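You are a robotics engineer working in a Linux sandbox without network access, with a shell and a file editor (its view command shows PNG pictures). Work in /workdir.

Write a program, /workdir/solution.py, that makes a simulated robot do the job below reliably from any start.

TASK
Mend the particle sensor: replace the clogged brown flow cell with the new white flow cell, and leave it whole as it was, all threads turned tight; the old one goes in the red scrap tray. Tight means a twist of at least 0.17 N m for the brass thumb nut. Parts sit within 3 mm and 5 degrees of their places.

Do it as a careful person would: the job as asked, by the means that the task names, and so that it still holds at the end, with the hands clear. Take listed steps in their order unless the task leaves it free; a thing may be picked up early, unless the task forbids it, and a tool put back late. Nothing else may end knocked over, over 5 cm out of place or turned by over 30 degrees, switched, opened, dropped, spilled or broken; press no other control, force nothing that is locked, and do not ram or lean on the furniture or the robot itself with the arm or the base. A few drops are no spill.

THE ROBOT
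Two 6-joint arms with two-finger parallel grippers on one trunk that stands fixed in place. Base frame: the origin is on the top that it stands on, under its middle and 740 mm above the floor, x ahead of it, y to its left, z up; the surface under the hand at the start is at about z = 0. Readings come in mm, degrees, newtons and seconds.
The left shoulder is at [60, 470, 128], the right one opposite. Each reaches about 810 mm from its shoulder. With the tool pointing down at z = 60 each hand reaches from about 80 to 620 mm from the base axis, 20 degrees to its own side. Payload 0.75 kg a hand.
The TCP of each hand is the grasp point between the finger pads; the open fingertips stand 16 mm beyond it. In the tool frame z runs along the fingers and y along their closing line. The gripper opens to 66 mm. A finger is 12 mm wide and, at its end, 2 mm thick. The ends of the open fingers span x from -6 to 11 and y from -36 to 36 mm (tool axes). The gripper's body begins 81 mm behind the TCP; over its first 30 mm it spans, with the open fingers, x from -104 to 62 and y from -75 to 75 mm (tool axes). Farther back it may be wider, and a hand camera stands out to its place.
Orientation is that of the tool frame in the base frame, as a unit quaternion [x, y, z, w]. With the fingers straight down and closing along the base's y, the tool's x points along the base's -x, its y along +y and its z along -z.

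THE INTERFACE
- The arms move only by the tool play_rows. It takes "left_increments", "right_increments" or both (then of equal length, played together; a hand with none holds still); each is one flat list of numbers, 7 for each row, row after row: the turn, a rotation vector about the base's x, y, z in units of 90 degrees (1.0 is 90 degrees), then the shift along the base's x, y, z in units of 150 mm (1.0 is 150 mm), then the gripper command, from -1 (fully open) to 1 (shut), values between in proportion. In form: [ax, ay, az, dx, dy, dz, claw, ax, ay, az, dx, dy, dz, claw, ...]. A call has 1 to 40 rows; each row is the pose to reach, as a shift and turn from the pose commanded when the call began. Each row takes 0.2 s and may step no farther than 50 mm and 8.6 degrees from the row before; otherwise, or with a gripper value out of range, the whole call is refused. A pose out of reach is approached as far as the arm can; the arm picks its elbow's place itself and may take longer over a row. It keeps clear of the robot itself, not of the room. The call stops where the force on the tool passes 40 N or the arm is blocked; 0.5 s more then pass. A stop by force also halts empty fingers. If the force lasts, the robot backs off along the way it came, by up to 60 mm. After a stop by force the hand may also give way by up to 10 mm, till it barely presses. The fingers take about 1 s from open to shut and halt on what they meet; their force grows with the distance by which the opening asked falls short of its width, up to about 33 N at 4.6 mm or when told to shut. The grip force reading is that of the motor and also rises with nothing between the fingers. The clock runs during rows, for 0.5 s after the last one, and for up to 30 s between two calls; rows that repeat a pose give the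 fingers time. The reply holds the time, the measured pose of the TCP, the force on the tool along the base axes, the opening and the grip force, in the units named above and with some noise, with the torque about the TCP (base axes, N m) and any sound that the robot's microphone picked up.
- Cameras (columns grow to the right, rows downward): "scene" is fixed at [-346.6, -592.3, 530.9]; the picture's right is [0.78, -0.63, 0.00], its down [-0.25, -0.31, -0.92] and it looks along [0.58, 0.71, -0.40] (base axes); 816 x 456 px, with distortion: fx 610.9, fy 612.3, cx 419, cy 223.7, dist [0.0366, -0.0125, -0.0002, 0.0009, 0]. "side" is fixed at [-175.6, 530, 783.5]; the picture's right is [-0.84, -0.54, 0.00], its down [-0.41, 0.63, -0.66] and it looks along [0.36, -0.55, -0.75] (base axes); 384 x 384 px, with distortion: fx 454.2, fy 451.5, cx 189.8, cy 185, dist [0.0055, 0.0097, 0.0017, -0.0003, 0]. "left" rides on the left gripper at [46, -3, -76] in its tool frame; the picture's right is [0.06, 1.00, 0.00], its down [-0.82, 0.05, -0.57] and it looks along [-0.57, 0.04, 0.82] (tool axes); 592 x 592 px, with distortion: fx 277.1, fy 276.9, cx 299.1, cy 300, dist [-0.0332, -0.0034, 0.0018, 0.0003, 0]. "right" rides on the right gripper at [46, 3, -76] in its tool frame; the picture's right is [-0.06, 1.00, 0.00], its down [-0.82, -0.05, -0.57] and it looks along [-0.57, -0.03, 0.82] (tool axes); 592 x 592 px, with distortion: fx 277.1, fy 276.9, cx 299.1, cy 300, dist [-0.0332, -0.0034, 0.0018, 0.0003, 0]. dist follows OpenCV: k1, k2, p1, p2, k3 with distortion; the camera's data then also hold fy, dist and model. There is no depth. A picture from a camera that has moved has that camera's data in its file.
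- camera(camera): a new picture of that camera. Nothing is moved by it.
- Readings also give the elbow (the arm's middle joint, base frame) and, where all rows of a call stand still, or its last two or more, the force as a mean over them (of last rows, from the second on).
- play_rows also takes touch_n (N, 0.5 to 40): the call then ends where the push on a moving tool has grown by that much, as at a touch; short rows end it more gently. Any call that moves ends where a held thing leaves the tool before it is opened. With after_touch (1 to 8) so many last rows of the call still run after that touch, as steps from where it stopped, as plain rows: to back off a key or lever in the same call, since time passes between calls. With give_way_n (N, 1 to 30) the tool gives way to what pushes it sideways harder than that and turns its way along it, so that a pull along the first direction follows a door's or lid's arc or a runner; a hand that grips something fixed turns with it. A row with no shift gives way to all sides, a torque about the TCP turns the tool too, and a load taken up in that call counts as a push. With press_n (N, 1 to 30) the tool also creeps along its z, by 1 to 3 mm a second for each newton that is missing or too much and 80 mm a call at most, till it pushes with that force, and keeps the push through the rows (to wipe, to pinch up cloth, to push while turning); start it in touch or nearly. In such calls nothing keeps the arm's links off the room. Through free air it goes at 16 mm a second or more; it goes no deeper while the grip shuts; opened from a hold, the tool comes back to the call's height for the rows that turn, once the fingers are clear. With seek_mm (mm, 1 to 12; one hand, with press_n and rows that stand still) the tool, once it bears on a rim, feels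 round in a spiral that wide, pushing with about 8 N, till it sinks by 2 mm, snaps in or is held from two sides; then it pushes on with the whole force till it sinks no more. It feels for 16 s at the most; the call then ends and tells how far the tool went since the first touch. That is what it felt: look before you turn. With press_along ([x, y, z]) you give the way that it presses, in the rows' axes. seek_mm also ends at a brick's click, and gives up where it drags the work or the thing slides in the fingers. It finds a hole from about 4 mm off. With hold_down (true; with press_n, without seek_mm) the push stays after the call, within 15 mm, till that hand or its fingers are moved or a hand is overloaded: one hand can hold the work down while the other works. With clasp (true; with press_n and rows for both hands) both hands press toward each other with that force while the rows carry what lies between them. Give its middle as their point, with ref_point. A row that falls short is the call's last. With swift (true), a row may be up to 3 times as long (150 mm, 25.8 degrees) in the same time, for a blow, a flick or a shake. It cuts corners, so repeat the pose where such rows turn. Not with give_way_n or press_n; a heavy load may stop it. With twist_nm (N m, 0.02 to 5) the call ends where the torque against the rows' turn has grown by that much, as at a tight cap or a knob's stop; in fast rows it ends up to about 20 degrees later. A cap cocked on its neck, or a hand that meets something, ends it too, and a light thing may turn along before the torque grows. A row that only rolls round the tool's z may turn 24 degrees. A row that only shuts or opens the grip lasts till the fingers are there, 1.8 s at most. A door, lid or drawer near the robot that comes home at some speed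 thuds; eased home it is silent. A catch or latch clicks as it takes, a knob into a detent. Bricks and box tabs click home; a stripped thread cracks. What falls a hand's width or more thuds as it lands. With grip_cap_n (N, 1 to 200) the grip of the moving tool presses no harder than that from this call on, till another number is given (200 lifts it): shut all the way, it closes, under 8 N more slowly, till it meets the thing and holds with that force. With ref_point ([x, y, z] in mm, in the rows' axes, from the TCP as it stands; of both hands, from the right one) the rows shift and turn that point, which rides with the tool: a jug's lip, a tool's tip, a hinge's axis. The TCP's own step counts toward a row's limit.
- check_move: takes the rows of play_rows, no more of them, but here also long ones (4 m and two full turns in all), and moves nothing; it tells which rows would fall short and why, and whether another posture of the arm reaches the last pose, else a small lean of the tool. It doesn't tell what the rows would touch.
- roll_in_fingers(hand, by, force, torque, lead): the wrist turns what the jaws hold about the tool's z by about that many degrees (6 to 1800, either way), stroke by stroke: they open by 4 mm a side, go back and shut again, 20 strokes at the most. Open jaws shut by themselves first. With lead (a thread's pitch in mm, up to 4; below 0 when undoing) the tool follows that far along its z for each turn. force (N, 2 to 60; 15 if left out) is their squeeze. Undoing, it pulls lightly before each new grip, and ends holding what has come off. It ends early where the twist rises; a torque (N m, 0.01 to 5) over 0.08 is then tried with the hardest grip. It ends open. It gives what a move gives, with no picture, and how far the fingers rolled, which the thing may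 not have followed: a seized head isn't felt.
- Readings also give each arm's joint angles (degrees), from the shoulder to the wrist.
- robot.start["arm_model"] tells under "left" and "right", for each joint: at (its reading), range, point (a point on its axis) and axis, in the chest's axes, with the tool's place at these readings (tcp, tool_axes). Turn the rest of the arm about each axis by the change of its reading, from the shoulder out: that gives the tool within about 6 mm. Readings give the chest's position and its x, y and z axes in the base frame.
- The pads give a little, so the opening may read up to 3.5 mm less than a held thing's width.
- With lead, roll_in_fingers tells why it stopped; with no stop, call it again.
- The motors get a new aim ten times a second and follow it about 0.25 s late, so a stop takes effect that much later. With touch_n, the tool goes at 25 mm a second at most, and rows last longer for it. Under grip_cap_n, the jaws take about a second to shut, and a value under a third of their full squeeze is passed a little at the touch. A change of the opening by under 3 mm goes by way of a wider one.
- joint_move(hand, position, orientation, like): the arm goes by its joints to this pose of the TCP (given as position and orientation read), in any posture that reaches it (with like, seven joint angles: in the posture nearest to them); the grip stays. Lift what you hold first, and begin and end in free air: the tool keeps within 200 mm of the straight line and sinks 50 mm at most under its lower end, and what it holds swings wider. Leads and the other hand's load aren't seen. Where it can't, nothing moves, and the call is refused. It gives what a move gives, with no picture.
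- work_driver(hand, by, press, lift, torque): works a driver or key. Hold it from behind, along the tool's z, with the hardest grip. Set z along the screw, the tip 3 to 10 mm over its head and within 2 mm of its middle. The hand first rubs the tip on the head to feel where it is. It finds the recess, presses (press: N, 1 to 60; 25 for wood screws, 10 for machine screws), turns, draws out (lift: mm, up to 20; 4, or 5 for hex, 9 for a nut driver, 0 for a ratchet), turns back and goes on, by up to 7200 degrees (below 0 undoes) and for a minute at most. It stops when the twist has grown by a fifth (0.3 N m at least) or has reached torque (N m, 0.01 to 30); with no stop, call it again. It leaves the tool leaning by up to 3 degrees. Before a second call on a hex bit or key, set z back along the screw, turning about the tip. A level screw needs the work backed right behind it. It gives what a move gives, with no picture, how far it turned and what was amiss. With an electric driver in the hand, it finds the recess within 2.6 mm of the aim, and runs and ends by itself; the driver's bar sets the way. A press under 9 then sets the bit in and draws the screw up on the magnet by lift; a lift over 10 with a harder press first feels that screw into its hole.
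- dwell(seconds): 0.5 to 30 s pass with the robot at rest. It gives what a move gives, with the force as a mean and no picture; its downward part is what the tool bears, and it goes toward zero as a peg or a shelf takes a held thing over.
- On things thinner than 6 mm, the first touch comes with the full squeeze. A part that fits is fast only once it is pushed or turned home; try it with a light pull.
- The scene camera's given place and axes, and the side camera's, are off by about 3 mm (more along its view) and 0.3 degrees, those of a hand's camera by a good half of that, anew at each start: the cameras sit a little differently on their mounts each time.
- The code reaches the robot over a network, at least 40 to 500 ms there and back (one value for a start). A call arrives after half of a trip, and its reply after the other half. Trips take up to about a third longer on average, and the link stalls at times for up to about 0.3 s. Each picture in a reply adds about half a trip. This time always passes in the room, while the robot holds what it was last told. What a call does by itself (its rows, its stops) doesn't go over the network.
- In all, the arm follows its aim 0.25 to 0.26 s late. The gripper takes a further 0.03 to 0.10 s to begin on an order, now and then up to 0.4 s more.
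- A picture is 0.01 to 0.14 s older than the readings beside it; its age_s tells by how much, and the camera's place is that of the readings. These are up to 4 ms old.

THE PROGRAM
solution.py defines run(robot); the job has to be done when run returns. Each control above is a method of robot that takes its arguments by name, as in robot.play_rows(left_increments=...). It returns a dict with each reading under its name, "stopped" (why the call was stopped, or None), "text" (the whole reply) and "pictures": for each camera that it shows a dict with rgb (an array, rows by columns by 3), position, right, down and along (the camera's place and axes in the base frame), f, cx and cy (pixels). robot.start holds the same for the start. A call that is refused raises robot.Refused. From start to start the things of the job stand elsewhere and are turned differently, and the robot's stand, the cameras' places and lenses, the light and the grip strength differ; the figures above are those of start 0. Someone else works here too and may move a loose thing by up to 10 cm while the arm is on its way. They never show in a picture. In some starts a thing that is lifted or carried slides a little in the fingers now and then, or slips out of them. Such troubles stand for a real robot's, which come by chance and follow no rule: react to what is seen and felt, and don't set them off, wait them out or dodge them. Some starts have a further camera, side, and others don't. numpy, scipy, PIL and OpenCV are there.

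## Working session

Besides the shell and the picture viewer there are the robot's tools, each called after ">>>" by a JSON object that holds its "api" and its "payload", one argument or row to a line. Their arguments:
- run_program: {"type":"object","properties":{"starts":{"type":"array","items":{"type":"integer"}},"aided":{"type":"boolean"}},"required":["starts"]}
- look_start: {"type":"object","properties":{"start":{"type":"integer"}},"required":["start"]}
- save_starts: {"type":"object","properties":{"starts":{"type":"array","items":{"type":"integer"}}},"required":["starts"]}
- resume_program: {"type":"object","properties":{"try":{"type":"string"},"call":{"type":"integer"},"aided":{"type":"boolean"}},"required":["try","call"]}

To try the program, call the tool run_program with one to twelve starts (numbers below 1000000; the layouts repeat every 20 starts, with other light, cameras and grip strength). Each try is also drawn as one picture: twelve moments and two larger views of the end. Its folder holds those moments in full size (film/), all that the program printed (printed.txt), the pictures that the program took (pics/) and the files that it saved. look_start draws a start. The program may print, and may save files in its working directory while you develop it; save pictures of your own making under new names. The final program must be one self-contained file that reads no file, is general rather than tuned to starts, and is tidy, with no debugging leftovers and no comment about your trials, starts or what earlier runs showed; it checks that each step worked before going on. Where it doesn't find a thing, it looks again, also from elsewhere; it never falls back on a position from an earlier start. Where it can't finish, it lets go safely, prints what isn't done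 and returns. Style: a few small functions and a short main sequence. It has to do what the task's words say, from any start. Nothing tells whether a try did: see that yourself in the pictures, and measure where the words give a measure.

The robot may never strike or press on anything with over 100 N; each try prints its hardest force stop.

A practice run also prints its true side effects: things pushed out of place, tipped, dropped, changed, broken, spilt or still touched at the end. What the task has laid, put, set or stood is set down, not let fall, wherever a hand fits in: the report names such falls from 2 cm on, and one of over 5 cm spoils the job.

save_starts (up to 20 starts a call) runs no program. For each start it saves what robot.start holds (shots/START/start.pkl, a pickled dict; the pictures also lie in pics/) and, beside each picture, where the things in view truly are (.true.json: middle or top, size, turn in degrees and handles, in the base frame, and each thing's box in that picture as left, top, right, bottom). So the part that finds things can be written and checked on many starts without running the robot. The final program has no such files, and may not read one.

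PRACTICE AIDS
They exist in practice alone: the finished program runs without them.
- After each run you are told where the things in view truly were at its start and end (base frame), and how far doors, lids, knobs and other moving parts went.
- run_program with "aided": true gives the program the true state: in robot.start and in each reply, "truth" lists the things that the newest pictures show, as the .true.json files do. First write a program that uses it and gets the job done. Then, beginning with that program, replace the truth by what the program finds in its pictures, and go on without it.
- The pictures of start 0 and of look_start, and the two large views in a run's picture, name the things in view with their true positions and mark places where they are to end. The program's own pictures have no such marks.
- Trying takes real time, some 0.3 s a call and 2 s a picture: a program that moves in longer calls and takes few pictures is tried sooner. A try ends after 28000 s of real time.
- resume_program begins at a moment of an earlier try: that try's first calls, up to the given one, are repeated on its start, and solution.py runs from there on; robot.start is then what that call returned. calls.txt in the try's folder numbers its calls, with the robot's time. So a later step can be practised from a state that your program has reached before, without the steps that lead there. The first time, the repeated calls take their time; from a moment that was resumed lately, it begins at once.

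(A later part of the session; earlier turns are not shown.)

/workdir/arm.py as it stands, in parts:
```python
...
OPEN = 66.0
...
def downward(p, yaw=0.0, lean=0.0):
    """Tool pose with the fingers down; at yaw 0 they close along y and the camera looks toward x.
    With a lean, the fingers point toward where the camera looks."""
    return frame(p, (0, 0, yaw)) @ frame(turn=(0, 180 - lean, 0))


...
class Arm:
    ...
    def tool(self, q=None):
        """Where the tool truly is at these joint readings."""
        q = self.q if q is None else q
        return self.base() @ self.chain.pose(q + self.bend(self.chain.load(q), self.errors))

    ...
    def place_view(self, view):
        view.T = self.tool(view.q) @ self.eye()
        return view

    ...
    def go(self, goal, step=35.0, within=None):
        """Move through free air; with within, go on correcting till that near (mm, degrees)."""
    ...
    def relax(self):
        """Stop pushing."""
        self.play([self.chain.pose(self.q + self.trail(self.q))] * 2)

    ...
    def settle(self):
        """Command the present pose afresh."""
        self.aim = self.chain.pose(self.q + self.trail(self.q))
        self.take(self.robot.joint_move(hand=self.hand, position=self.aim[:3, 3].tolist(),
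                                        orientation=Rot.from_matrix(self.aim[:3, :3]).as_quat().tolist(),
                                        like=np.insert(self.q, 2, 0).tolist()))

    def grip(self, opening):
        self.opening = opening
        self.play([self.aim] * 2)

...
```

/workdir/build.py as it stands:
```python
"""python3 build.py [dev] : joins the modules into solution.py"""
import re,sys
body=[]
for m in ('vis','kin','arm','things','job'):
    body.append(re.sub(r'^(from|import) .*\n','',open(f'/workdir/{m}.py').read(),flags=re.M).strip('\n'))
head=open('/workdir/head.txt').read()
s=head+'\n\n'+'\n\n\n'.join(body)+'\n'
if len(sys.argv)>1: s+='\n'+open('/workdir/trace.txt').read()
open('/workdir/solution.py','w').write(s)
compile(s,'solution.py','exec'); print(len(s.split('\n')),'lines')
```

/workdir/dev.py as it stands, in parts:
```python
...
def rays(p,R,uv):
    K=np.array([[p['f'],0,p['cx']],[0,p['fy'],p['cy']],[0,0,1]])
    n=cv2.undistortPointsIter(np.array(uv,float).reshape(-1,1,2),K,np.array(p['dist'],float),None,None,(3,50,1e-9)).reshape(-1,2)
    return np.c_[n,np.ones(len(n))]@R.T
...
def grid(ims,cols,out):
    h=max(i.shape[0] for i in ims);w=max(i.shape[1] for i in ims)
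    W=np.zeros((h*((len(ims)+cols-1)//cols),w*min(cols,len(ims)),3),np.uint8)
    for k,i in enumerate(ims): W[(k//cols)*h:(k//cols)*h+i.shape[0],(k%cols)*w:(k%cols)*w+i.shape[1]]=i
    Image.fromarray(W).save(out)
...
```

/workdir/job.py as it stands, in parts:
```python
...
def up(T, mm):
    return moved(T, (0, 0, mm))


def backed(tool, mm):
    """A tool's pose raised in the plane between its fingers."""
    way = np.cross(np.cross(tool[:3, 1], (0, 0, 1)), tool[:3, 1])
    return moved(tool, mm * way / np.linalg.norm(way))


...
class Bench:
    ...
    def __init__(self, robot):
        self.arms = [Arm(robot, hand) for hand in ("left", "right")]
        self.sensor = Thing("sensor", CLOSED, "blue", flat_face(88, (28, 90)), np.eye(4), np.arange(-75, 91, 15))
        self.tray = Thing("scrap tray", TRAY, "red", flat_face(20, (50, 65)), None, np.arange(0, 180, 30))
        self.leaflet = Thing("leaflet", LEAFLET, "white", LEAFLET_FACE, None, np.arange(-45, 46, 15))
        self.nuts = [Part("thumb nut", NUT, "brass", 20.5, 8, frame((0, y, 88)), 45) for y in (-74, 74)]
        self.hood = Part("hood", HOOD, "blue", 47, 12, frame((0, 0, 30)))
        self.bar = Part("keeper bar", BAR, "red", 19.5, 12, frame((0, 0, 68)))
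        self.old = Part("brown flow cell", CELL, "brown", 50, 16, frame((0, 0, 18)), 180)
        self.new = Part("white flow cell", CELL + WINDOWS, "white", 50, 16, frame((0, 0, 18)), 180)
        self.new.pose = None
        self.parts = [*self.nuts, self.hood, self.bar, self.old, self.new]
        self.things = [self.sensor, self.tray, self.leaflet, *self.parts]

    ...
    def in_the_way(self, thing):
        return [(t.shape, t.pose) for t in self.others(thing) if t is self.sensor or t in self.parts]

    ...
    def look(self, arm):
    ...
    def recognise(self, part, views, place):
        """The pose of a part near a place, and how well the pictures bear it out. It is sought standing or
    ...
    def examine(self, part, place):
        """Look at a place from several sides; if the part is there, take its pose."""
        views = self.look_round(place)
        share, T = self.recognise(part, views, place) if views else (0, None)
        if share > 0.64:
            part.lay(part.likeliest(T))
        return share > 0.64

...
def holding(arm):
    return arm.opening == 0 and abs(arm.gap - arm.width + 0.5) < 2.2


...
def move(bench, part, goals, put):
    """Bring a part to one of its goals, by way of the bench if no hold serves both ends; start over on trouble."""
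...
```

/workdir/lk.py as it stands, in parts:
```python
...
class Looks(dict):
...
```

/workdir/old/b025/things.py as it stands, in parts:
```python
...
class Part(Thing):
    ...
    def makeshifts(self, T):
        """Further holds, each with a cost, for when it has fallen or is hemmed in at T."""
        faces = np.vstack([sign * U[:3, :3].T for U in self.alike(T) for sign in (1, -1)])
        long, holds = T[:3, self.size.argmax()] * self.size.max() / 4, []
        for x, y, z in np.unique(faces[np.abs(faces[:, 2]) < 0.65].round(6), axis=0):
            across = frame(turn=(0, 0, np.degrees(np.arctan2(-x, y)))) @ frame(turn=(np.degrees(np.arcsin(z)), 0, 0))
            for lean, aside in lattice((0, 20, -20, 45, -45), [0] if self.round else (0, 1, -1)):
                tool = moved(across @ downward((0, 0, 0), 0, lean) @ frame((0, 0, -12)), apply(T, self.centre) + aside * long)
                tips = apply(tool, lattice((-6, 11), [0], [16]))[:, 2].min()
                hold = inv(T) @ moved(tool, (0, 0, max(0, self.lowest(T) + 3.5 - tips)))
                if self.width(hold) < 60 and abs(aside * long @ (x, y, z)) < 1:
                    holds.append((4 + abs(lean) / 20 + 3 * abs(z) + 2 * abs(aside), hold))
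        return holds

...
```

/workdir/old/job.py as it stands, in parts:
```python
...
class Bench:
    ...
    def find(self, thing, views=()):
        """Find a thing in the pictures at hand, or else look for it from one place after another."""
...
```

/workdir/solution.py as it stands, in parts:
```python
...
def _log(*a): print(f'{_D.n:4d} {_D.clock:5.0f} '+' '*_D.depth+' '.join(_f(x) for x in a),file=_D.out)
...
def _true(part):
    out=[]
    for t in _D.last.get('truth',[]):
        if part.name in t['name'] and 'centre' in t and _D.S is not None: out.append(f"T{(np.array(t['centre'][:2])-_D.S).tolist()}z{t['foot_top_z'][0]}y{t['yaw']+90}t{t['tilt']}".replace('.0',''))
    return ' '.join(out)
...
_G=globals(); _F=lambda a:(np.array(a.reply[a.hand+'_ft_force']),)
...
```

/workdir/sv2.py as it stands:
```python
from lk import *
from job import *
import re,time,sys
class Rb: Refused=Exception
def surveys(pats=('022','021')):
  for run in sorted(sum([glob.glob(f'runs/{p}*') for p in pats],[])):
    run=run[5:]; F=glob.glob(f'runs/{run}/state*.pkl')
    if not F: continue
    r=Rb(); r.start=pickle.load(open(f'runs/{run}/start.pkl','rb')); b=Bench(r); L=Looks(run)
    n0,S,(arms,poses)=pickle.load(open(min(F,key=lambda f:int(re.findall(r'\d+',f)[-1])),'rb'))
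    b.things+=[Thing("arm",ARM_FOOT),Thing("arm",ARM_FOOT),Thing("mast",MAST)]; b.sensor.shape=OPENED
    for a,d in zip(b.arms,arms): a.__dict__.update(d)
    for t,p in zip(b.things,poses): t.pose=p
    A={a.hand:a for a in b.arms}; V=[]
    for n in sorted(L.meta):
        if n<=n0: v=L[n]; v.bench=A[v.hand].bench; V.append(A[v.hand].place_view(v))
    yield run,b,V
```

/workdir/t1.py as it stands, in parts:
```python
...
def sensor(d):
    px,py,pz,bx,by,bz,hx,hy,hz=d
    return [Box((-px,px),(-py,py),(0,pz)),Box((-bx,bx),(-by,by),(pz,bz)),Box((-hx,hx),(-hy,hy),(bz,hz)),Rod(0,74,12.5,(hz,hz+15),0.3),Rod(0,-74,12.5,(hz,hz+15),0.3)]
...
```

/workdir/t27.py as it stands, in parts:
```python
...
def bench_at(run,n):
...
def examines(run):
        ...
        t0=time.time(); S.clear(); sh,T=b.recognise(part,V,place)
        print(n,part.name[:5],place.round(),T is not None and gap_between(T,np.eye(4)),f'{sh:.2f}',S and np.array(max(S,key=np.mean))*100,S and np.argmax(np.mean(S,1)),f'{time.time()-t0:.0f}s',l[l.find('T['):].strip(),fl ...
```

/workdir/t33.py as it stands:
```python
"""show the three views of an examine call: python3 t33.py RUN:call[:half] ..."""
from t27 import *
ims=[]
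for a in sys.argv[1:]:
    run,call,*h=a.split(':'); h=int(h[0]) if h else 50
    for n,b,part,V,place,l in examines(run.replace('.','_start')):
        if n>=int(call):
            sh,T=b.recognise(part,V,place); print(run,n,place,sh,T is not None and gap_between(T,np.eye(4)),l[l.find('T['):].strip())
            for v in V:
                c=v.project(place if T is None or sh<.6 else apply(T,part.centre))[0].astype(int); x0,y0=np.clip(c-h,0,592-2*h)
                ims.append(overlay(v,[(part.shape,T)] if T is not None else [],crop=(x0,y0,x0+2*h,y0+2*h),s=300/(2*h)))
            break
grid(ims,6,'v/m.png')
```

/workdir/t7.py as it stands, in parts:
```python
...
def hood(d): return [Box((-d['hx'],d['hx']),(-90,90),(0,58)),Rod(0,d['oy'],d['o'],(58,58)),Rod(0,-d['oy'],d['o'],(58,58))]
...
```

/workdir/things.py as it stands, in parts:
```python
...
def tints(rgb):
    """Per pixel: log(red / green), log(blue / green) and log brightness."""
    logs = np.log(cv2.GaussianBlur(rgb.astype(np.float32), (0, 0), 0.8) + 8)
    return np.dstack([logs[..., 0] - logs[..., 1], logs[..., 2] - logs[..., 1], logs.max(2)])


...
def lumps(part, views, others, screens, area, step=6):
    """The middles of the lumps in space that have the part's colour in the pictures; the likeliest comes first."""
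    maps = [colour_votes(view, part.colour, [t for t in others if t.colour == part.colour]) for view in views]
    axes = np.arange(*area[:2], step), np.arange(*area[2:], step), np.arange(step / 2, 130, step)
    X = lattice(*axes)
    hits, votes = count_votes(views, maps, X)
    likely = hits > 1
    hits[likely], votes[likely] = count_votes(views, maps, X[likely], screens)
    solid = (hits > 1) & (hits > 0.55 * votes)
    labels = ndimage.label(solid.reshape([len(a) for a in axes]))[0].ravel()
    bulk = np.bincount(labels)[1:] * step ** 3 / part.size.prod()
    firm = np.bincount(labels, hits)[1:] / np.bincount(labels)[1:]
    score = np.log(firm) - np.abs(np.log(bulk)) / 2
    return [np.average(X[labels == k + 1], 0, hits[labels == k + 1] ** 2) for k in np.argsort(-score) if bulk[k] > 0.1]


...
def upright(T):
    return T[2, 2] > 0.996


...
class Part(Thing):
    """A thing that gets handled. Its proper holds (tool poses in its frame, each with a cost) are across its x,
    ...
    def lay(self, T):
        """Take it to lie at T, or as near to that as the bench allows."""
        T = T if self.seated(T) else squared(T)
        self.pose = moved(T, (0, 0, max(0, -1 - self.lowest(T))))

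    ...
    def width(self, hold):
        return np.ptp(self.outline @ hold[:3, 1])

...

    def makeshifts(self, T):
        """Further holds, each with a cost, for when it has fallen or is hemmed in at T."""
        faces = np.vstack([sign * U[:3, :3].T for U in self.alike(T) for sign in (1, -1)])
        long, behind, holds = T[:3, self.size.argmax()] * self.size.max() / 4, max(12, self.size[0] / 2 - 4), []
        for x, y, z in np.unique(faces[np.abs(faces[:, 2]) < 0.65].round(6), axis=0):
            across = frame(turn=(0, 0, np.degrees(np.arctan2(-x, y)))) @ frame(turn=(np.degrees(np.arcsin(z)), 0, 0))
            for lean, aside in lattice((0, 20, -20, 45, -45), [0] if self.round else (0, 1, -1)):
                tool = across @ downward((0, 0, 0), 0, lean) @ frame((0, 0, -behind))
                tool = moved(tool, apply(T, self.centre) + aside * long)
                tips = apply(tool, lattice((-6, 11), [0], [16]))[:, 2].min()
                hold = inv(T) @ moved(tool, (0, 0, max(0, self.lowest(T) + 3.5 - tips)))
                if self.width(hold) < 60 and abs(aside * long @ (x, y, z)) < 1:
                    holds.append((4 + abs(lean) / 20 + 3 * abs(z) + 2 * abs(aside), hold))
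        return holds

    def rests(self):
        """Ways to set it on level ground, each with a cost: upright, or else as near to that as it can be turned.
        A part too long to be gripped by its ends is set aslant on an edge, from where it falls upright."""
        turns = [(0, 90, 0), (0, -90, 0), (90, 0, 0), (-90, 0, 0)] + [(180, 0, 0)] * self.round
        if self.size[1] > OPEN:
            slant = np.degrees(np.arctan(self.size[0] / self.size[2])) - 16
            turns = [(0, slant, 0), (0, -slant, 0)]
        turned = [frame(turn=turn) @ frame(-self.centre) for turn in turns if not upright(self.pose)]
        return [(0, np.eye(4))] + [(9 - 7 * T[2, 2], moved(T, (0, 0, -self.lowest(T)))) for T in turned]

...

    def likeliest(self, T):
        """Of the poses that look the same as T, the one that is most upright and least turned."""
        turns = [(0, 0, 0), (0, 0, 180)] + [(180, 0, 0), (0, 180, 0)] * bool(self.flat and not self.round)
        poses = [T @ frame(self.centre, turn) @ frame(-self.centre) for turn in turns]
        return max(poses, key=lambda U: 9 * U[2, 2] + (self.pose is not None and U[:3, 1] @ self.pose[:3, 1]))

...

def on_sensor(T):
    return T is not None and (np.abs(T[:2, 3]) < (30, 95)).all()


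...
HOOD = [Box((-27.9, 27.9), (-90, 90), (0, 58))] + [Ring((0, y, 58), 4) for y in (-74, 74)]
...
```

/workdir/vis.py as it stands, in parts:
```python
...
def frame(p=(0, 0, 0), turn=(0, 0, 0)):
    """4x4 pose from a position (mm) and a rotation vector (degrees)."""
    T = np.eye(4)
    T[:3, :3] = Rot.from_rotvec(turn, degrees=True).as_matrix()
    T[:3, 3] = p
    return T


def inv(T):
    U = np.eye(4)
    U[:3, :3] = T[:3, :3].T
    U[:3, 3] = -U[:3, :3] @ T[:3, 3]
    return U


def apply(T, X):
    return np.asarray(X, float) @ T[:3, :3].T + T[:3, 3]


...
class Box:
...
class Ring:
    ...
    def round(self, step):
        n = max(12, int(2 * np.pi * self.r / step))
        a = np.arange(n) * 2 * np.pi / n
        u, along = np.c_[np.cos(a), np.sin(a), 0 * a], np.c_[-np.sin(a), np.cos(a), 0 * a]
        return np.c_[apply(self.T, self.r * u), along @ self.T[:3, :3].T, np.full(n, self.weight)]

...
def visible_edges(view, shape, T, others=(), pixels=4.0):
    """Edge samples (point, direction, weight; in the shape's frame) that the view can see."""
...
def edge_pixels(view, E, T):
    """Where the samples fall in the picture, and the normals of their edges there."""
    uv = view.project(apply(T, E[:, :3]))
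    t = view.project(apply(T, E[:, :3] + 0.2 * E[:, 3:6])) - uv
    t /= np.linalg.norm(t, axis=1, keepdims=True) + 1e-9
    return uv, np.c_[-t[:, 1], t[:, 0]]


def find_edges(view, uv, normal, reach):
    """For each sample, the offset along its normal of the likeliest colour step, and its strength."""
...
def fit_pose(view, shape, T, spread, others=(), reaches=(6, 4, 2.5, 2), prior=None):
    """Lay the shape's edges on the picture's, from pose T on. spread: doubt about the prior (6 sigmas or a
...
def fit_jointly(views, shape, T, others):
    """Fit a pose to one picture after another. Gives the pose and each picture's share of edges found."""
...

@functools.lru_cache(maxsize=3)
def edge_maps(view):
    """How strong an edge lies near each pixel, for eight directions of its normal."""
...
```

```bash
cd /workdir && cat dev.py | head -50; cat lk.py; python3 t33.py 026.19:201:150 026.1:426:150 026.1:483:150 026.17:233:150
```

```text
import numpy as np, json, cv2, pickle
from PIL import Image
from scipy.spatial.transform import Rotation as Rot
from scipy.optimize import least_squares
np.set_printoptions(precision=2,suppress=True,linewidth=200)
def loadpic(f):
    d=json.load(open(f.replace('.png','.json')))
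    d={k:(np.array(v) if isinstance(v,list) else v) for k,v in d.items()}
    d['rgb']=np.array(Image.open(f).convert('RGB'))
    return d
def campose(p):
    R=np.array([p['right'],p['down'],p['along']]).T
    u,s,v=np.linalg.svd(R); return u@v,np.array(p['position'],float)
def proj(p,R,t,X):
    Y=(np.atleast_2d(X)-t)@R
    x=Y[:,0]/Y[:,2];y=Y[:,1]/Y[:,2];r2=x*x+y*y
    k1,k2,p1,p2,k3=p['dist']
    g=1+k1*r2+k2*r2**2+k3*r2**3
    return np.c_[p['f']*(x*g+2*p1*x*y+p2*(r2+2*x*x))+p['cx'],p['fy']*(y*g+p1*(r2+2*y*y)+2*p2*x*y)+p['cy']]
def rays(p,R,uv):
    K=np.array([[p['f'],0,p['cx']],[0,p['fy'],p['cy']],[0,0,1]])
    n=cv2.undistortPointsIter(np.array(uv,float).reshape(-1,1,2),K,np.array(p['dist'],float),None,None,(3,50,1e-9)).reshape(-1,2)
    return np.c_[n,np.ones(len(n))]@R.T
def onz(p,R,t,uv,z):
    d=rays(p,R,uv); return t+d*((z-t[2])/d[:,2])[:,None]
def pnp(p,X,uv):
    R,t=campose(p)
    f=lambda x:(proj(p,Rot.from_rotvec(x[:3],degrees=True).as_matrix()@R,t+x[3:],X)-uv).ravel()
    s=least_squares(f,np.zeros(6))
    return Rot.from_rotvec(s.x[:3],degrees=True).as_matrix()@R,t+s.x[3:],s.x,s.fun
from vis import *
def overlay(view,items,out=None,crop=None,s=3):
    im=view.rgb.copy(); x0,y0,x1,y1=crop or (0,0,im.shape[1],im.shape[0])
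    im=im.copy(); im[view.free==0]=im[view.free==0]//2+np.array([60,0,60],np.uint8)
    im=cv2.resize(im[y0:y1,x0:x1],None,fx=s,fy=s,interpolation=cv2.INTER_CUBIC)
    for k,(shape,T) in enumerate(items):
        E=visible_edges(view,shape,T,[o for j,o in enumerate(items) if j!=k])
        if not len(E): continue
        uv,n=edge_pixels(view,E,T); off,st=find_edges(view,uv,n,2)
        for p,o,t in zip(uv,off,st):
            c=(0,255,0) if t>0 and abs(o)<1 else (255,0,0)
            cv2.circle(im,tuple(np.rint(((p-[x0,y0]+.5)*s-.5)*8).astype(int).tolist()),8,c,-1,cv2.LINE_AA,3)
    if out: Image.fromarray(im).save(out)
    return im
def grid(ims,cols,out):
    h=max(i.shape[0] for i in ims);w=max(i.shape[1] for i in ims)
    W=np.zeros((h*((len(ims)+cols-1)//cols),w*min(cols,len(ims)),3),np.uint8)
    for k,i in enumerate(ims): W[(k//cols)*h:(k//cols)*h+i.shape[0],(k%cols)*w:(k%cols)*w+i.shape[1]]=i
    Image.fromarray(W).save(out)
def bbox(s):
"""load the looks of a dev run: L=looks('019_start8'); L[call] -> View (with .eye, .gap, .hand)"""
import pickle,glob,os,re
from dev import *
from things import *
class Looks(dict):
    def __init__(s,run):
        s.run=run; V=pickle.load(open(f'runs/{run}/looks.pkl','rb'))
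        F=sorted([f for f in glob.glob(f'runs/{run}/pics/*.png') if not os.path.basename(f).startswith('000')],key=lambda f:int(os.path.basename(f).split('_')[0]))
        assert len(F)==len(V),(len(F),len(V))
        s.meta={v[0]:(f,v) for f,v in zip(F,V)}
    def __missing__(s,n):
        f,(n,hand,q,T,eye,gap)=s.meta[n]; v=View(loadpic(f)); v.file=f; v.hand,v.q,v.T,v.eye,v.gap=hand,q,T.copy(),eye,gap
        tool=T@inv(eye)
        for side in (-1, 1):
            corners = (FINGER + [0, gap / 2, 0]) * [1, side, 1]
            outline = np.vstack([np.linspace(a, b, 8) for a, b in zip(corners, np.roll(corners, -1, 0))])
            uv = np.rint(v.project(apply(tool, outline))).astype(np.int32)
            cv2.fillPoly(v.free, [uv], 0); cv2.polylines(v.free, [uv], True, 0, 9)
        s[n]=v; return v
026.19 201 [-0.4  9.  73.2] 0.8213443413853746 [-34.41   6.55  66.22  -0.24  81.47  -0.66] T[-3, 7]z34y0t16
026.1 426 [-173.9  -22.4   46.1] 0.8124956523418838 [-170.73  -55.59   18.87 -124.92   10.74  120.14] T[-196, -51]z0y-10t180
026.1 483 [-181.8  -96.8   41.1] 0.9931173154491404 [-214.47  -96.24   28.08    0.71   90.22   -0.7 ] T[-186, -97]z0y-1t90
026.17 233 [-108.7 -117.    40.9] 0.8598757347799012 [ -96.67 -128.89   -7.58   -0.24    0.89   54.8 ] T[-97, -131]z0y55t180
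```

View /workdir/v/m.png

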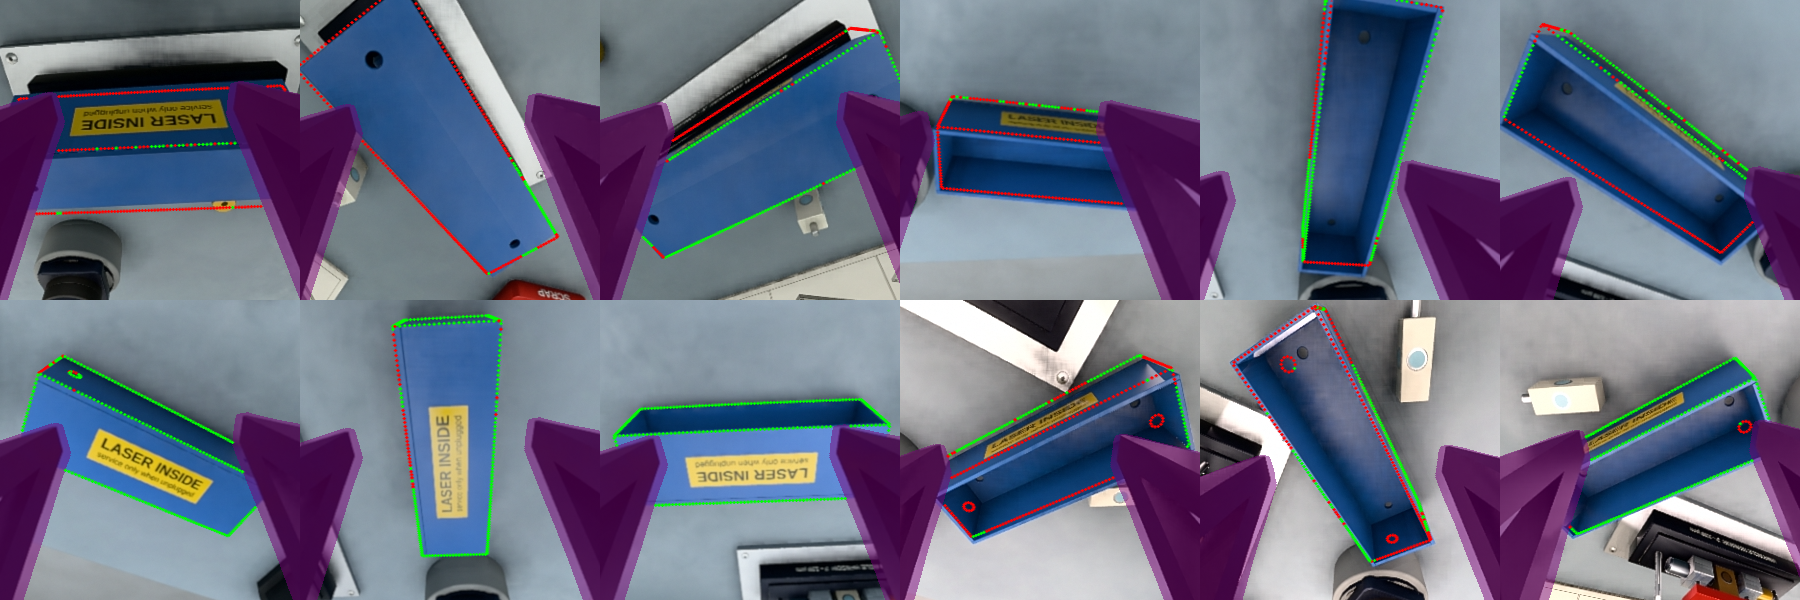

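```bash
cd /workdir && ls runs/026_start19/state*; sed -n '238,246p' runs/026_start19/calls.txt | cut -c1-120; python3 - <<'E'
def sub(f,a,b,n=1):
    s=open(f).read(); assert s.count(a)==n,(f,a,s.count(a)); open(f,'w').write(s.replace(a,b))
sub('things.py','max(12, self.size[0] / 2 - 4), []','(30 if self.size[0] > 50 else 12), []')
sub('job.py','abs(arm.gap - arm.width + 0.5) < 2.2','-3.5 < arm.gap - arm.width < 1.7')
E
cat > e2.py <<'E'
def experiment(r,b):
    b.sensor.colour=None
    for a in b.arms: a.busy=False; a.settle()
    arm=b.arms[1]; arm.busy=True; arm.opening=OPEN
    b.hood.pose=frame((-143,-102.2,28.8),(-2.3,-90,-2.3))
    def let_go(bench,arm,part,pose):
        arm.relax(); arm.part=None; part.lay(pose); arm.grip(OPEN); T=arm.tool()
        for mm in (0,8,16,24,32,45):
            if mm: arm.go(backed(T,mm),step=20)
            bench.look(arm); _log('backed',mm,arm.tool(),_true(part))
        return True
    _G['let_go']=let_go
    move(b,b.hood,free_spots,set_down)
E
n=$(ls runs/026_start19/ | grep -o 'state[0-9]*' | tr -d a-z | sort -n | awk '$1<242' | tail -1); echo "{\"run\":\"026_start19\",\"start\":19,\"call\":$n,\"code\":\"e2.py\"}" > resume.json; cat resume.json; echo '{}' > drops.json; python3 build.py dev
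```

```text
runs/026_start19/state108.pkl
runs/026_start19/state166.pkl
runs/026_start19/state268.pkl
runs/026_start19/state298.pkl
runs/026_start19/state375.pkl
runs/026_start19/state415.pkl
runs/026_start19/state447.pkl
runs/026_start19/state47.pkl
238 569.0 s camera
239 576.0 s play_rows
240 576.4 s camera
241 582.0 s play_rows
242 582.3 s camera
243 586.0 s joint_move
244 587.2 s play_rows
245 592.6 s play_rows
246 594.7 s play_rows
{"run":"026_start19","start":19,"call":166,"code":"e2.py"}
1670 lines
```

>>> {"api": "resume_program", "payload": {
  "try": "026_start19",
  "call": 242,
  "aided": true
}}

```text
start 19: the program ran to its end; ended at 649 s after 38 calls; force stops 0; side effects: none; picture: runs/027_start19/film.png
truly, at the start (base frame, mm): white flow cell middle [297.0, -97.0, 31.0], turned -100.0 degrees; blue sensor hood middle [195.0, -100.0, 59.0], turned -90.0 degrees; brass thumb nut middle [195.0, -26.0, 95.0], turned -90.0 degrees; brass thumb nut middle [195.0, -174.0, 95.0], turned -90.0 degrees; scrap top [252.0, 243.0, 4.0], turned -55.0 degrees; sensor leaflet middle [522.0, -175.0, 133.0], turned -93.0 degrees; sealed swab carton middle [555.0, 350.0, 28.0], turned -85.0 degrees; red scrap tray middle [252.0, 243.0, 14.0], turned -55.0 degrees; sealed gasket carton middle [545.0, 790.0, 30.0], turned -96.0 degrees
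truly, at the end (base frame, mm): white flow cell middle [297.0, -97.0, 31.0], turned -100.0 degrees; red keeper bar middle [195.0, -100.0, 73.0], turned -90.0 degrees; blue sensor hood middle [-25.0, -198.0, 28.0], turned 89.0 degrees; brass thumb nut middle [78.0, -169.0, 8.0], turned -11.0 degrees; brass thumb nut middle [198.0, -290.0, 8.0], turned -124.0 degrees; clogged brown flow cell middle [195.0, -100.0, 49.0], turned -90.0 degrees; scrap top [252.0, 243.0, 4.0], turned -55.0 degrees; red scrap tray middle [252.0, 243.0, 14.0], turned -55.0 degrees
```

```bash
cd /workdir; cut -c1-190 runs/027_start19/log.txt; ls runs/027_start19/pics | tail -8; python3 - <<'E'
from dev import *
import glob
F=sorted(glob.glob('runs/027_start19/pics/*right.png'))[-6:]
grid([np.array(Image.open(f).convert('RGB').resize((400,400))) for f in F],3,'v/m.png')
E
```

```text
   0     0 cwd /workdir/runs/027_start19 {}
 168   584 move hood free_spots set_down cpu 0.80
 168   584  plan: (R tool[30. 0. 29.]y124 lean90 [-220. -96.1 13.1 43.3 -0.1 174.3])
 171   594  go: R tool[-172. -100.7 140. ]y87 off [1.1 -0.8 -0.6 -0. -0.1 -0.3] 
 172   596  go: R tool[-172. -100.7 108.8]y87 off [0.1 -0.2 -0.3 0.3 -0. 0.1] 
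 173   596  check: True hood tool[-143.8 -100.9 28.4]y-3 1.00 T[-173, -102]z0y-3t90
 174   598  go: R tool[-172.8 -99.4 82.4]y87 off [-1. -0.5 -0.6 -0.1 0.1 0.3] 1.50
 175   598  check: True hood [-144.3 -101.1 28.5 -2.3 -90. -2.3] 0.37 T[-173, -102]z0y-3t90
 176   602  go: R tool[-173.2 -99.6 58.5]y87 off [0.1 0.9 1. -0.1 0.1 -0.2] 1
 177   603  holding: True 56.30 58.00
 179   606  draw: tool[-172.6 -99.9 68.6]y87 [0.3 -0.1 -5.7]
 180   606  regard: [1. -0.3 0.6 -0. -0.3 -0.3] [-143.4 -102.3 38. -2.2 -90. -2.4] [97.5 97.5 97. 97.1] 56.30 T[-172, -103]z9y-3t90
 180   606  set_down  R hood [-220. -96.1 13.1 43.3 -0.1 174.3]
 181   610   go: R tool[-172.6 -99.9 161. ]y87 off [1. -1.1 -1.9 -0.3 -0. -0.1] 
 183   621   go: R tool[-233.4 -97. 161. ]y-91 off [-0.5 -0.8 -1.6 -0.2 0.5 -0.2] 
 184   623   go: R tool[-233.4 -97. 93.2]y-91 off [-1.2 1.2 -1.3 -0.1 0.4 0.1] 
 185   623   regard: [1. -0.3 0.6 0. -0.3 -0.2] [-221.6 -94.9 51.6 44. -0. 174.3] [99.7 99.7 95.1 99.7] 56.30 T[-207, -97]z35y180t28
 186   626   go: R tool[-233.4 -97. 64.3]y-91 off [0.4 -0.3 0.9 0.1 0.4 0.1] 2
 191   634   lower: True [-219.6 -95.8 15.3 -42.3 1.1 -174.9] [-0.8 -2.6 15.3] T[-205, -99]z0y180t27
 194   637   backed 0 tool[-233.4 -97.2 55.5]y-92 T[-208, -99]z0y180t22
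 195   639   go: R tool[-240.5 -96.9 59.2]y-92 off [0.3 0.9 -0.8 0. -0.1 -0.2] 
 196   639   backed 8 tool[-240.1 -96. 58.4]y-92 T[-213, -98]z0y180t25
 197   642   go: R tool[-247.6 -96.7 62.8]y-92 off [0.4 0.3 0. 0.2 0.1 -0.1] 
 198   642   backed 16 tool[-247.2 -96.4 62.9]y-93 T[-219, -98]z0y180t30
 199   644   go: R tool[-254.7 -96.4 66.5]y-92 off [-1.1 1.2 -0.3 -0.3 0. 0.1] 
 200   644   backed 24 tool[-255.8 -95.2 66.2]y-91 T[-227, -97]z0y180t34
 201   646   go: R tool[-261.8 -96.1 70.1]y-92 off [-1.1 -0.5 0.3 0.5 -0. -0.1] 
 202   646   backed 32 tool[-262.9 -96.7 70.4]y-93 T[-233, -97]z0y181t40
 203   648   go: R tool[-273.4 -95.7 76.1]y-92 off [0.1 -0.5 -0.9 -0.1 -0.1 0.2] 
 204   648   backed 45 tool[-273.2 -96.2 75.1]y-92 T[-220, -98]z0y179t90
 204   648 END cpu 3.82
319_right.json
319_right.png
321_right.json
321_right.png
323_right.json
323_right.png
325_right.json
325_right.png
```

View /workdir/v/m.png

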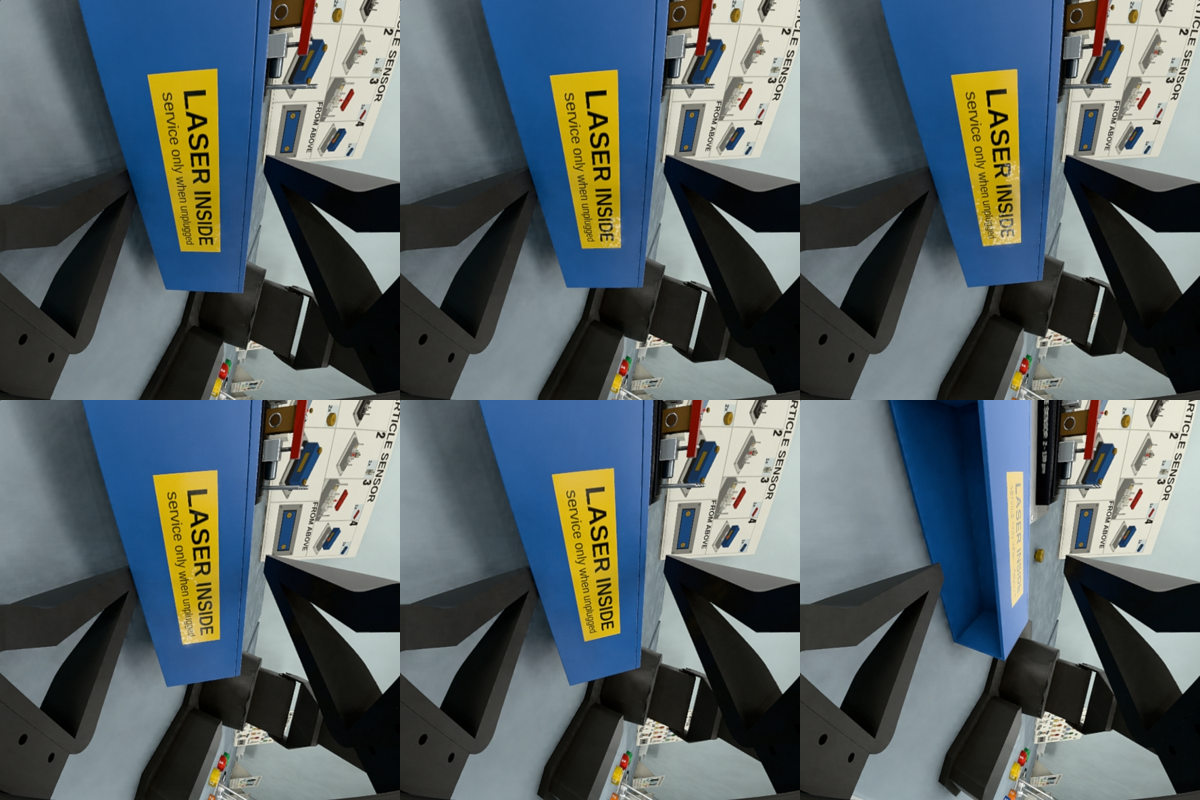

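```bash
cd /workdir && cat > t40.py <<'E'
from t27 import *
import collections
out=collections.defaultdict(list)
for run in ('026_start0','026_start3','026_start15','026_start16'):
    L=Looks(run); b=bench_at(run,60); A={a.hand:a for a in b.arms}
    for n in sorted(L.meta):
        if not 14<n<48: continue
        v=L[n]; a=A[v.hand]; a.place_view(v); t=tints(v.rgb)-a.bench
        m=((t[...,1]<-0.7)&(t[...,0]>0)&(t[...,0]<0.5)&(v.free>0)).astype(np.uint8)
        eye=v.T[:3,3]
        if abs(eye[0])<60: continue
        s=np.sign(eye[0]); uv=np.argwhere(m)[:,::-1]
        if len(uv)<30: print(run,n,eye.round(),'nothing'); continue
        d=v.rays(uv); X=eye+d*((s*27.9-eye[0])/d[:,0])[:,None]; X=X[(abs(X[:,1])<60)&(X[:,2]>32)&(X[:,2]<82)]
        print(run,n,eye.round(),len(X),len(X)>30 and np.percentile(X[:,1:]-[0,30],[0.3,99.7],axis=0).T.round(1).tolist())
E
python3 t40.py
```

```text
026_start0 18 [ 72. 105. 236.] 373 [[-42.4, 42.4], [21.4, 35.4]]
026_start0 22 [-77. 101. 236.] 261 [[-10.8, 43.0], [21.4, 36.5]]
026_start0 24 [-93.  39. 227.] 1752 [[-44.4, 44.4], [18.7, 39.8]]
026_start0 26 [-78. 213. 226.] 0 False
026_start0 32 [  74. -105.  235.] 324 [[-42.4, 41.4], [21.5, 36.1]]
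026_start0 36 [ -76. -101.  236.] 107 [[-42.4, 5.0], [21.0, 35.1]]
026_start0 38 [-93. -36. 224.] 1765 [[-44.4, 44.0], [19.0, 39.4]]
026_start0 40 [ -79. -213.  226.] 0 False
026_start0 43 [  96. -210.  226.] 274 [[-39.1, 10.2], [19.6, 35.1]]
026_start0 45 [ -62. -295.  225.] 0 False
026_start3 18 [ 72. 143. 235.] 230 [[-41.3, 23.4], [20.3, 35.1]]
026_start3 22 [-75. 103. 238.] 238 [[-8.2, 42.3], [23.3, 36.2]]
026_start3 24 [-92.  57. 221.] 1734 [[-43.9, 44.1], [19.1, 39.6]]
026_start3 26 [-77. 213. 229.] 0 False
026_start3 32 [  68. -106.  240.] 202 [[-41.4, 25.0], [21.9, 34.8]]
026_start3 36 [ -73. -101.  236.] 86 [[-42.7, 3.3], [23.6, 35.8]]
026_start3 38 [-91. -37. 226.] 1702 [[-44.1, 44.4], [19.1, 40.6]]
026_start3 40 [ -77. -211.  225.] 0 False
026_start3 44 [  72. -104.  236.] 337 [[-42.3, 27.7], [20.8, 35.9]]
026_start3 47 [-109.   32.  226.] 991 [[-44.9, -25.4], [17.7, 40.2]]
026_start15 18 [ 75. 106. 237.] 403 [[-29.9, 42.8], [20.7, 36.5]]
026_start15 22 [-75. 101. 236.] 366 [[-32.2, 43.4], [21.2, 37.2]]
026_start15 24 [-93.  36. 227.] 1783 [[-44.5, 44.4], [18.5, 39.8]]
026_start15 26 [-80. 214. 226.] 26 False
026_start15 32 [  71. -106.  235.] 260 [[-42.3, 13.1], [21.3, 35.5]]
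026_start15 36 [ -74. -101.  236.] 298 [[-42.8, 7.1], [21.2, 36.3]]
026_start15 38 [-91. -37. 224.] 1700 [[-44.2, 44.4], [18.9, 40.3]]
026_start15 40 [ -79. -211.  225.] 2 False
026_start15 45 [ -99. -261.  225.] 31 [[-36.1, -22.5], [23.7, 33.7]]
026_start15 47 [-197. -159.  225.] 0 False
026_start16 18 [ 70. 103. 235.] 496 [[-42.5, 42.9], [19.9, 36.9]]
026_start16 22 [-75. 160. 238.] 7 False
026_start16 24 [-92. 118. 227.] 1341 [[-42.6, 43.5], [19.2, 38.7]]
026_start16 26 [-77. 212. 226.] 6 False
026_start16 32 [  72. -106.  236.] 433 [[-42.7, 41.6], [20.5, 36.2]]
026_start16 36 [ -77. -100.  236.] 381 [[-42.6, 18.3], [20.3, 36.0]]
026_start16 38 [-91. -38. 225.] 1705 [[-44.2, 43.9], [19.3, 39.6]]
026_start16 40 [ -79. -211.  226.] 2 False
026_start16 45 [ -98. -279.  226.] 0 False
026_start16 47 [-131. -141.  225.] 1267 [[-44.3, -7.2], [19.6, 41.5]]
```

```bash
cd /workdir && python3 - <<'E'
def sub(f,a,b,n=1):
    s=open(f).read(); assert s.count(a)==n,(f,a,s.count(a)); open(f,'w').write(s.replace(a,b))
sub('vis.py','''@functools.lru_cache(maxsize=3)
''','''def evidence(view, shape, marks, T, others):
    """The weight of those marks on a shape that the picture shows where they belong, less that of the rest."""
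    T = fit_pose(view, shape, T, (3, 3, 3, 2, 2, 2), others)[0]
    E = visible_edges(view, marks, T, [(shape, T), *others])
    return E[:, 6] @ np.where(find_edges(view, *edge_pixels(view, E, T), 2)[1] > 8, 1, -1) if len(E) else 0


@functools.lru_cache(maxsize=3)
''')
sub('things.py','''        long, behind, holds = T[:3, self.size.argmax()] * self.size.max() / 4, (30 if self.size[0] > 50 else 12), []
''','''        long, holds = T[:3, self.size.argmax()] * self.size.max() / 4, []
''')
sub('things.py','''                tool = across @ downward((0, 0, 0), 0, lean) @ frame((0, 0, -behind))
''','''                tool = across @ downward((0, 0, 0), 0, lean) @ frame((0, 0, -self.behind((x, y, z) @ T[:3, :3], lean)))
''')
sub('things.py','''                if self.width(hold) < 60 and abs(aside * long @ (x, y, z)) < 1:
''','''                clear_of_hand = apply(inv(hold), self.outline)[:, 2].min() > -55
                if self.width(hold) < 60 and abs(aside * long @ (x, y, z)) < 1 and clear_of_hand:
''')
sub('things.py','''    def makeshifts(self, T):
''','''    def behind(self, across, lean):
        """How far the grasp point stays short of its middle, in a makeshift hold across this direction."""
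        return 12

    def makeshifts(self, T):
''')
sub('things.py','''        A part too long to be gripped by its ends is set aslant on an edge, from where it falls upright."""
        turns = [(0, 90, 0), (0, -90, 0), (90, 0, 0), (-90, 0, 0)] + [(180, 0, 0)] * self.round
        if self.size[1] > OPEN:
            slant = np.degrees(np.arctan(self.size[0] / self.size[2])) - 16
            turns = [(0, slant, 0), (0, -slant, 0)]
''','''        A flat bar is set aslant on an edge, from where it falls flat."""
        turns = [(0, 90, 0), (0, -90, 0), (90, 0, 0), (-90, 0, 0)] + [(180, 0, 0)] * self.round
        if self.flat and not self.round:
            turns = [(0, 54, 0), (0, -54, 0)]
''')
sub('things.py','''    def likeliest(self, T):
''','''    def which_way_up(self, T, views, others):
        return T

    def likeliest(self, T):
''')
sub('things.py','''def on_sensor(T):
''','''class Hood(Part):
    """A part that is open below, and whose outline is much the same whichever side is up."""

    def behind(self, across, lean):
        return (32 if abs(across[2]) > 0.7 else 20) / np.cos(np.radians(lean))

    def which_way_up(self, T, views, others):
        """Of the poses with the outline of T, the one whose labels and holes the pictures bear out."""
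        rolls = [T @ frame(self.centre, (0, roll, 0)) @ frame(-self.centre) for roll in (0, 90, 180, 270)]
        T = max(rolls, key=lambda U: 3 * U[2, 2] + sum(evidence(view, HOOD, HOOD_MARKS, U, others) for view in views))
        return fit_jointly(views, HOOD, T, others)[0]


def on_sensor(T):
''')
sub('things.py','''BAR = [''','''HOOD_MARKS = HOOD[1:] + [Box(x, (-45, 45), (18, 40)) for x in ((-28, -27.9), (27.9, 28))]
BAR = [''')
sub('things.py','np.arange(step / 2, 130, step)','np.arange(step / 2, max(130, part.size.max()), step)')
sub('job.py','self.hood = Part(','self.hood = Hood(')
sub('job.py','part.lay(part.likeliest(T))','part.lay(part.likeliest(part.which_way_up(T, views, self.in_the_way(part))))')
E
cat > t41.py <<'E'
from t27 import *
np.set_printoptions(precision=1)
for run in sys.argv[1:]:
    run='026_start'+run
    for n,b,part,V,place,l in examines(run):
        if part is not b.hood or 'True' not in l: continue
        m=re.search(r'hood (tool)?\[(.*?)\]',l)
        sh,T=b.recognise(part,V,place); O=b.in_the_way(part)
        if T is None: print(run,n,'none'); continue
        rolls = [T @ frame(part.centre, (0, roll, 0)) @ frame(-part.centre) for roll in (0, 90, 180, 270)]
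        print(run,n,f'{sh:.2f}',[(int(np.degrees(np.arccos(U[2,2]))),round(sum(evidence(v,HOOD,HOOD_MARKS,U,O) for v in V))) for U in rolls],l[l.find('T['):].strip(),flush=True)
E
(python3 t41.py 1 0 4 14 15 16 > /tmp/a.txt 2>&1 & python3 t41.py 17 19 18 > /tmp/b.txt 2>&1; wait); cat /tmp/a.txt /tmp/b.txt
```

```text
026_start1 426 0.81 [(92, -120), (177, 30), (87, -130), (2, -24)] T[-196, -51]z0y-10t180
026_start1 483 0.99 [(90, 165), (179, -44), (89, 151), (0, -81)] T[-186, -97]z0y-1t90
026_start1 547 0.94 [(89, 132), (179, -41), (90, 122), (0, -85)] T[120, 15]z0y6t90
026_start1 614 0.70 [(90, -11), (26, -139), (89, -12), (153, -105)] T[101, 2]z0y96t92
026_start0 227 0.97 [(0, 152), (89, -214), (179, 111), (90, -222)] T[1, 3]z42y0t0
026_start4 206 0.99 [(34, 202), (124, -170), (145, 154), (55, -211)] T[-60, 79]z0y1t35
026_start14 493 0.98 [(0, 141), (89, -186), (179, 86), (90, -176)] T[-127, -25]z0y3t0
026_start15 194 0.97 [(3, 181), (89, -212), (176, 150), (90, -221)] T[-5, 2]z34y4t3
026_start16 396 0.94 [(0, 100), (90, -194), (179, 41), (89, -194)] T[120, -337]z0y0t0
026_start17 233 0.85 [(93, -175), (176, 82), (86, -184), (3, 32)] T[-97, -131]z0y55t180
026_start17 276 1.00 [(90, 127), (179, -69), (89, 112), (0, -112)] T[-229, -202]z0y180t90
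026_start17 311 0.87 [(91, -110), (178, 49), (88, -129), (1, 39)] T[-260, -209]z0y175t180
026_start17 353 0.99 [(90, 135), (179, -56), (89, 112), (0, -100)] T[-239, -200]z0y181t90
026_start19 201 0.80 [(97, -216), (172, 89), (82, -215), (7, 124)] T[-3, 7]z34y0t16
026_start19 242 0.96 [(89, 159), (179, -75), (90, 138), (0, -123)] T[-173, -102]z0y-3t90
026_start19 483 0.93 [(89, 69), (177, -42), (90, 69), (2, -85)] T[119, 11]z0y31t90
026_start18 436 0.88 [(0, 94), (90, -195), (179, 41), (89, -195)] T[-263, -109]z0y-3t0
```

```bash
cd /workdir && wc -l head.txt vis.py kin.py arm.py things.py job.py trace.txt && cat build.py && cat head.txt && cat resume.json && cat drops.json
```

```text
   10 head.txt
  318 vis.py
   74 kin.py
  236 arm.py
  280 things.py
  664 job.py
  122 trace.txt
 1704 total
"""python3 build.py [dev] : joins the modules into solution.py"""
import re,sys
body=[]
for m in ('vis','kin','arm','things','job'):
    body.append(re.sub(r'^(from|import) .*\n','',open(f'/workdir/{m}.py').read(),flags=re.M).strip('\n'))
head=open('/workdir/head.txt').read()
s=head+'\n\n'+'\n\n\n'.join(body)+'\n'
if len(sys.argv)>1: s+='\n'+open('/workdir/trace.txt').read()
open('/workdir/solution.py','w').write(s)
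compile(s,'solution.py','exec'); print(len(s.split('\n')),'lines')
"""Replace the particle sensor's flow cell."""
import copy
import functools
import itertools

import cv2
import numpy as np
from scipy import ndimage
from scipy.optimize import least_squares
from scipy.spatial.transform import Rotation as Rot
{"run":"026_start19","start":19,"call":166,"code":"e2.py"}
{}
```

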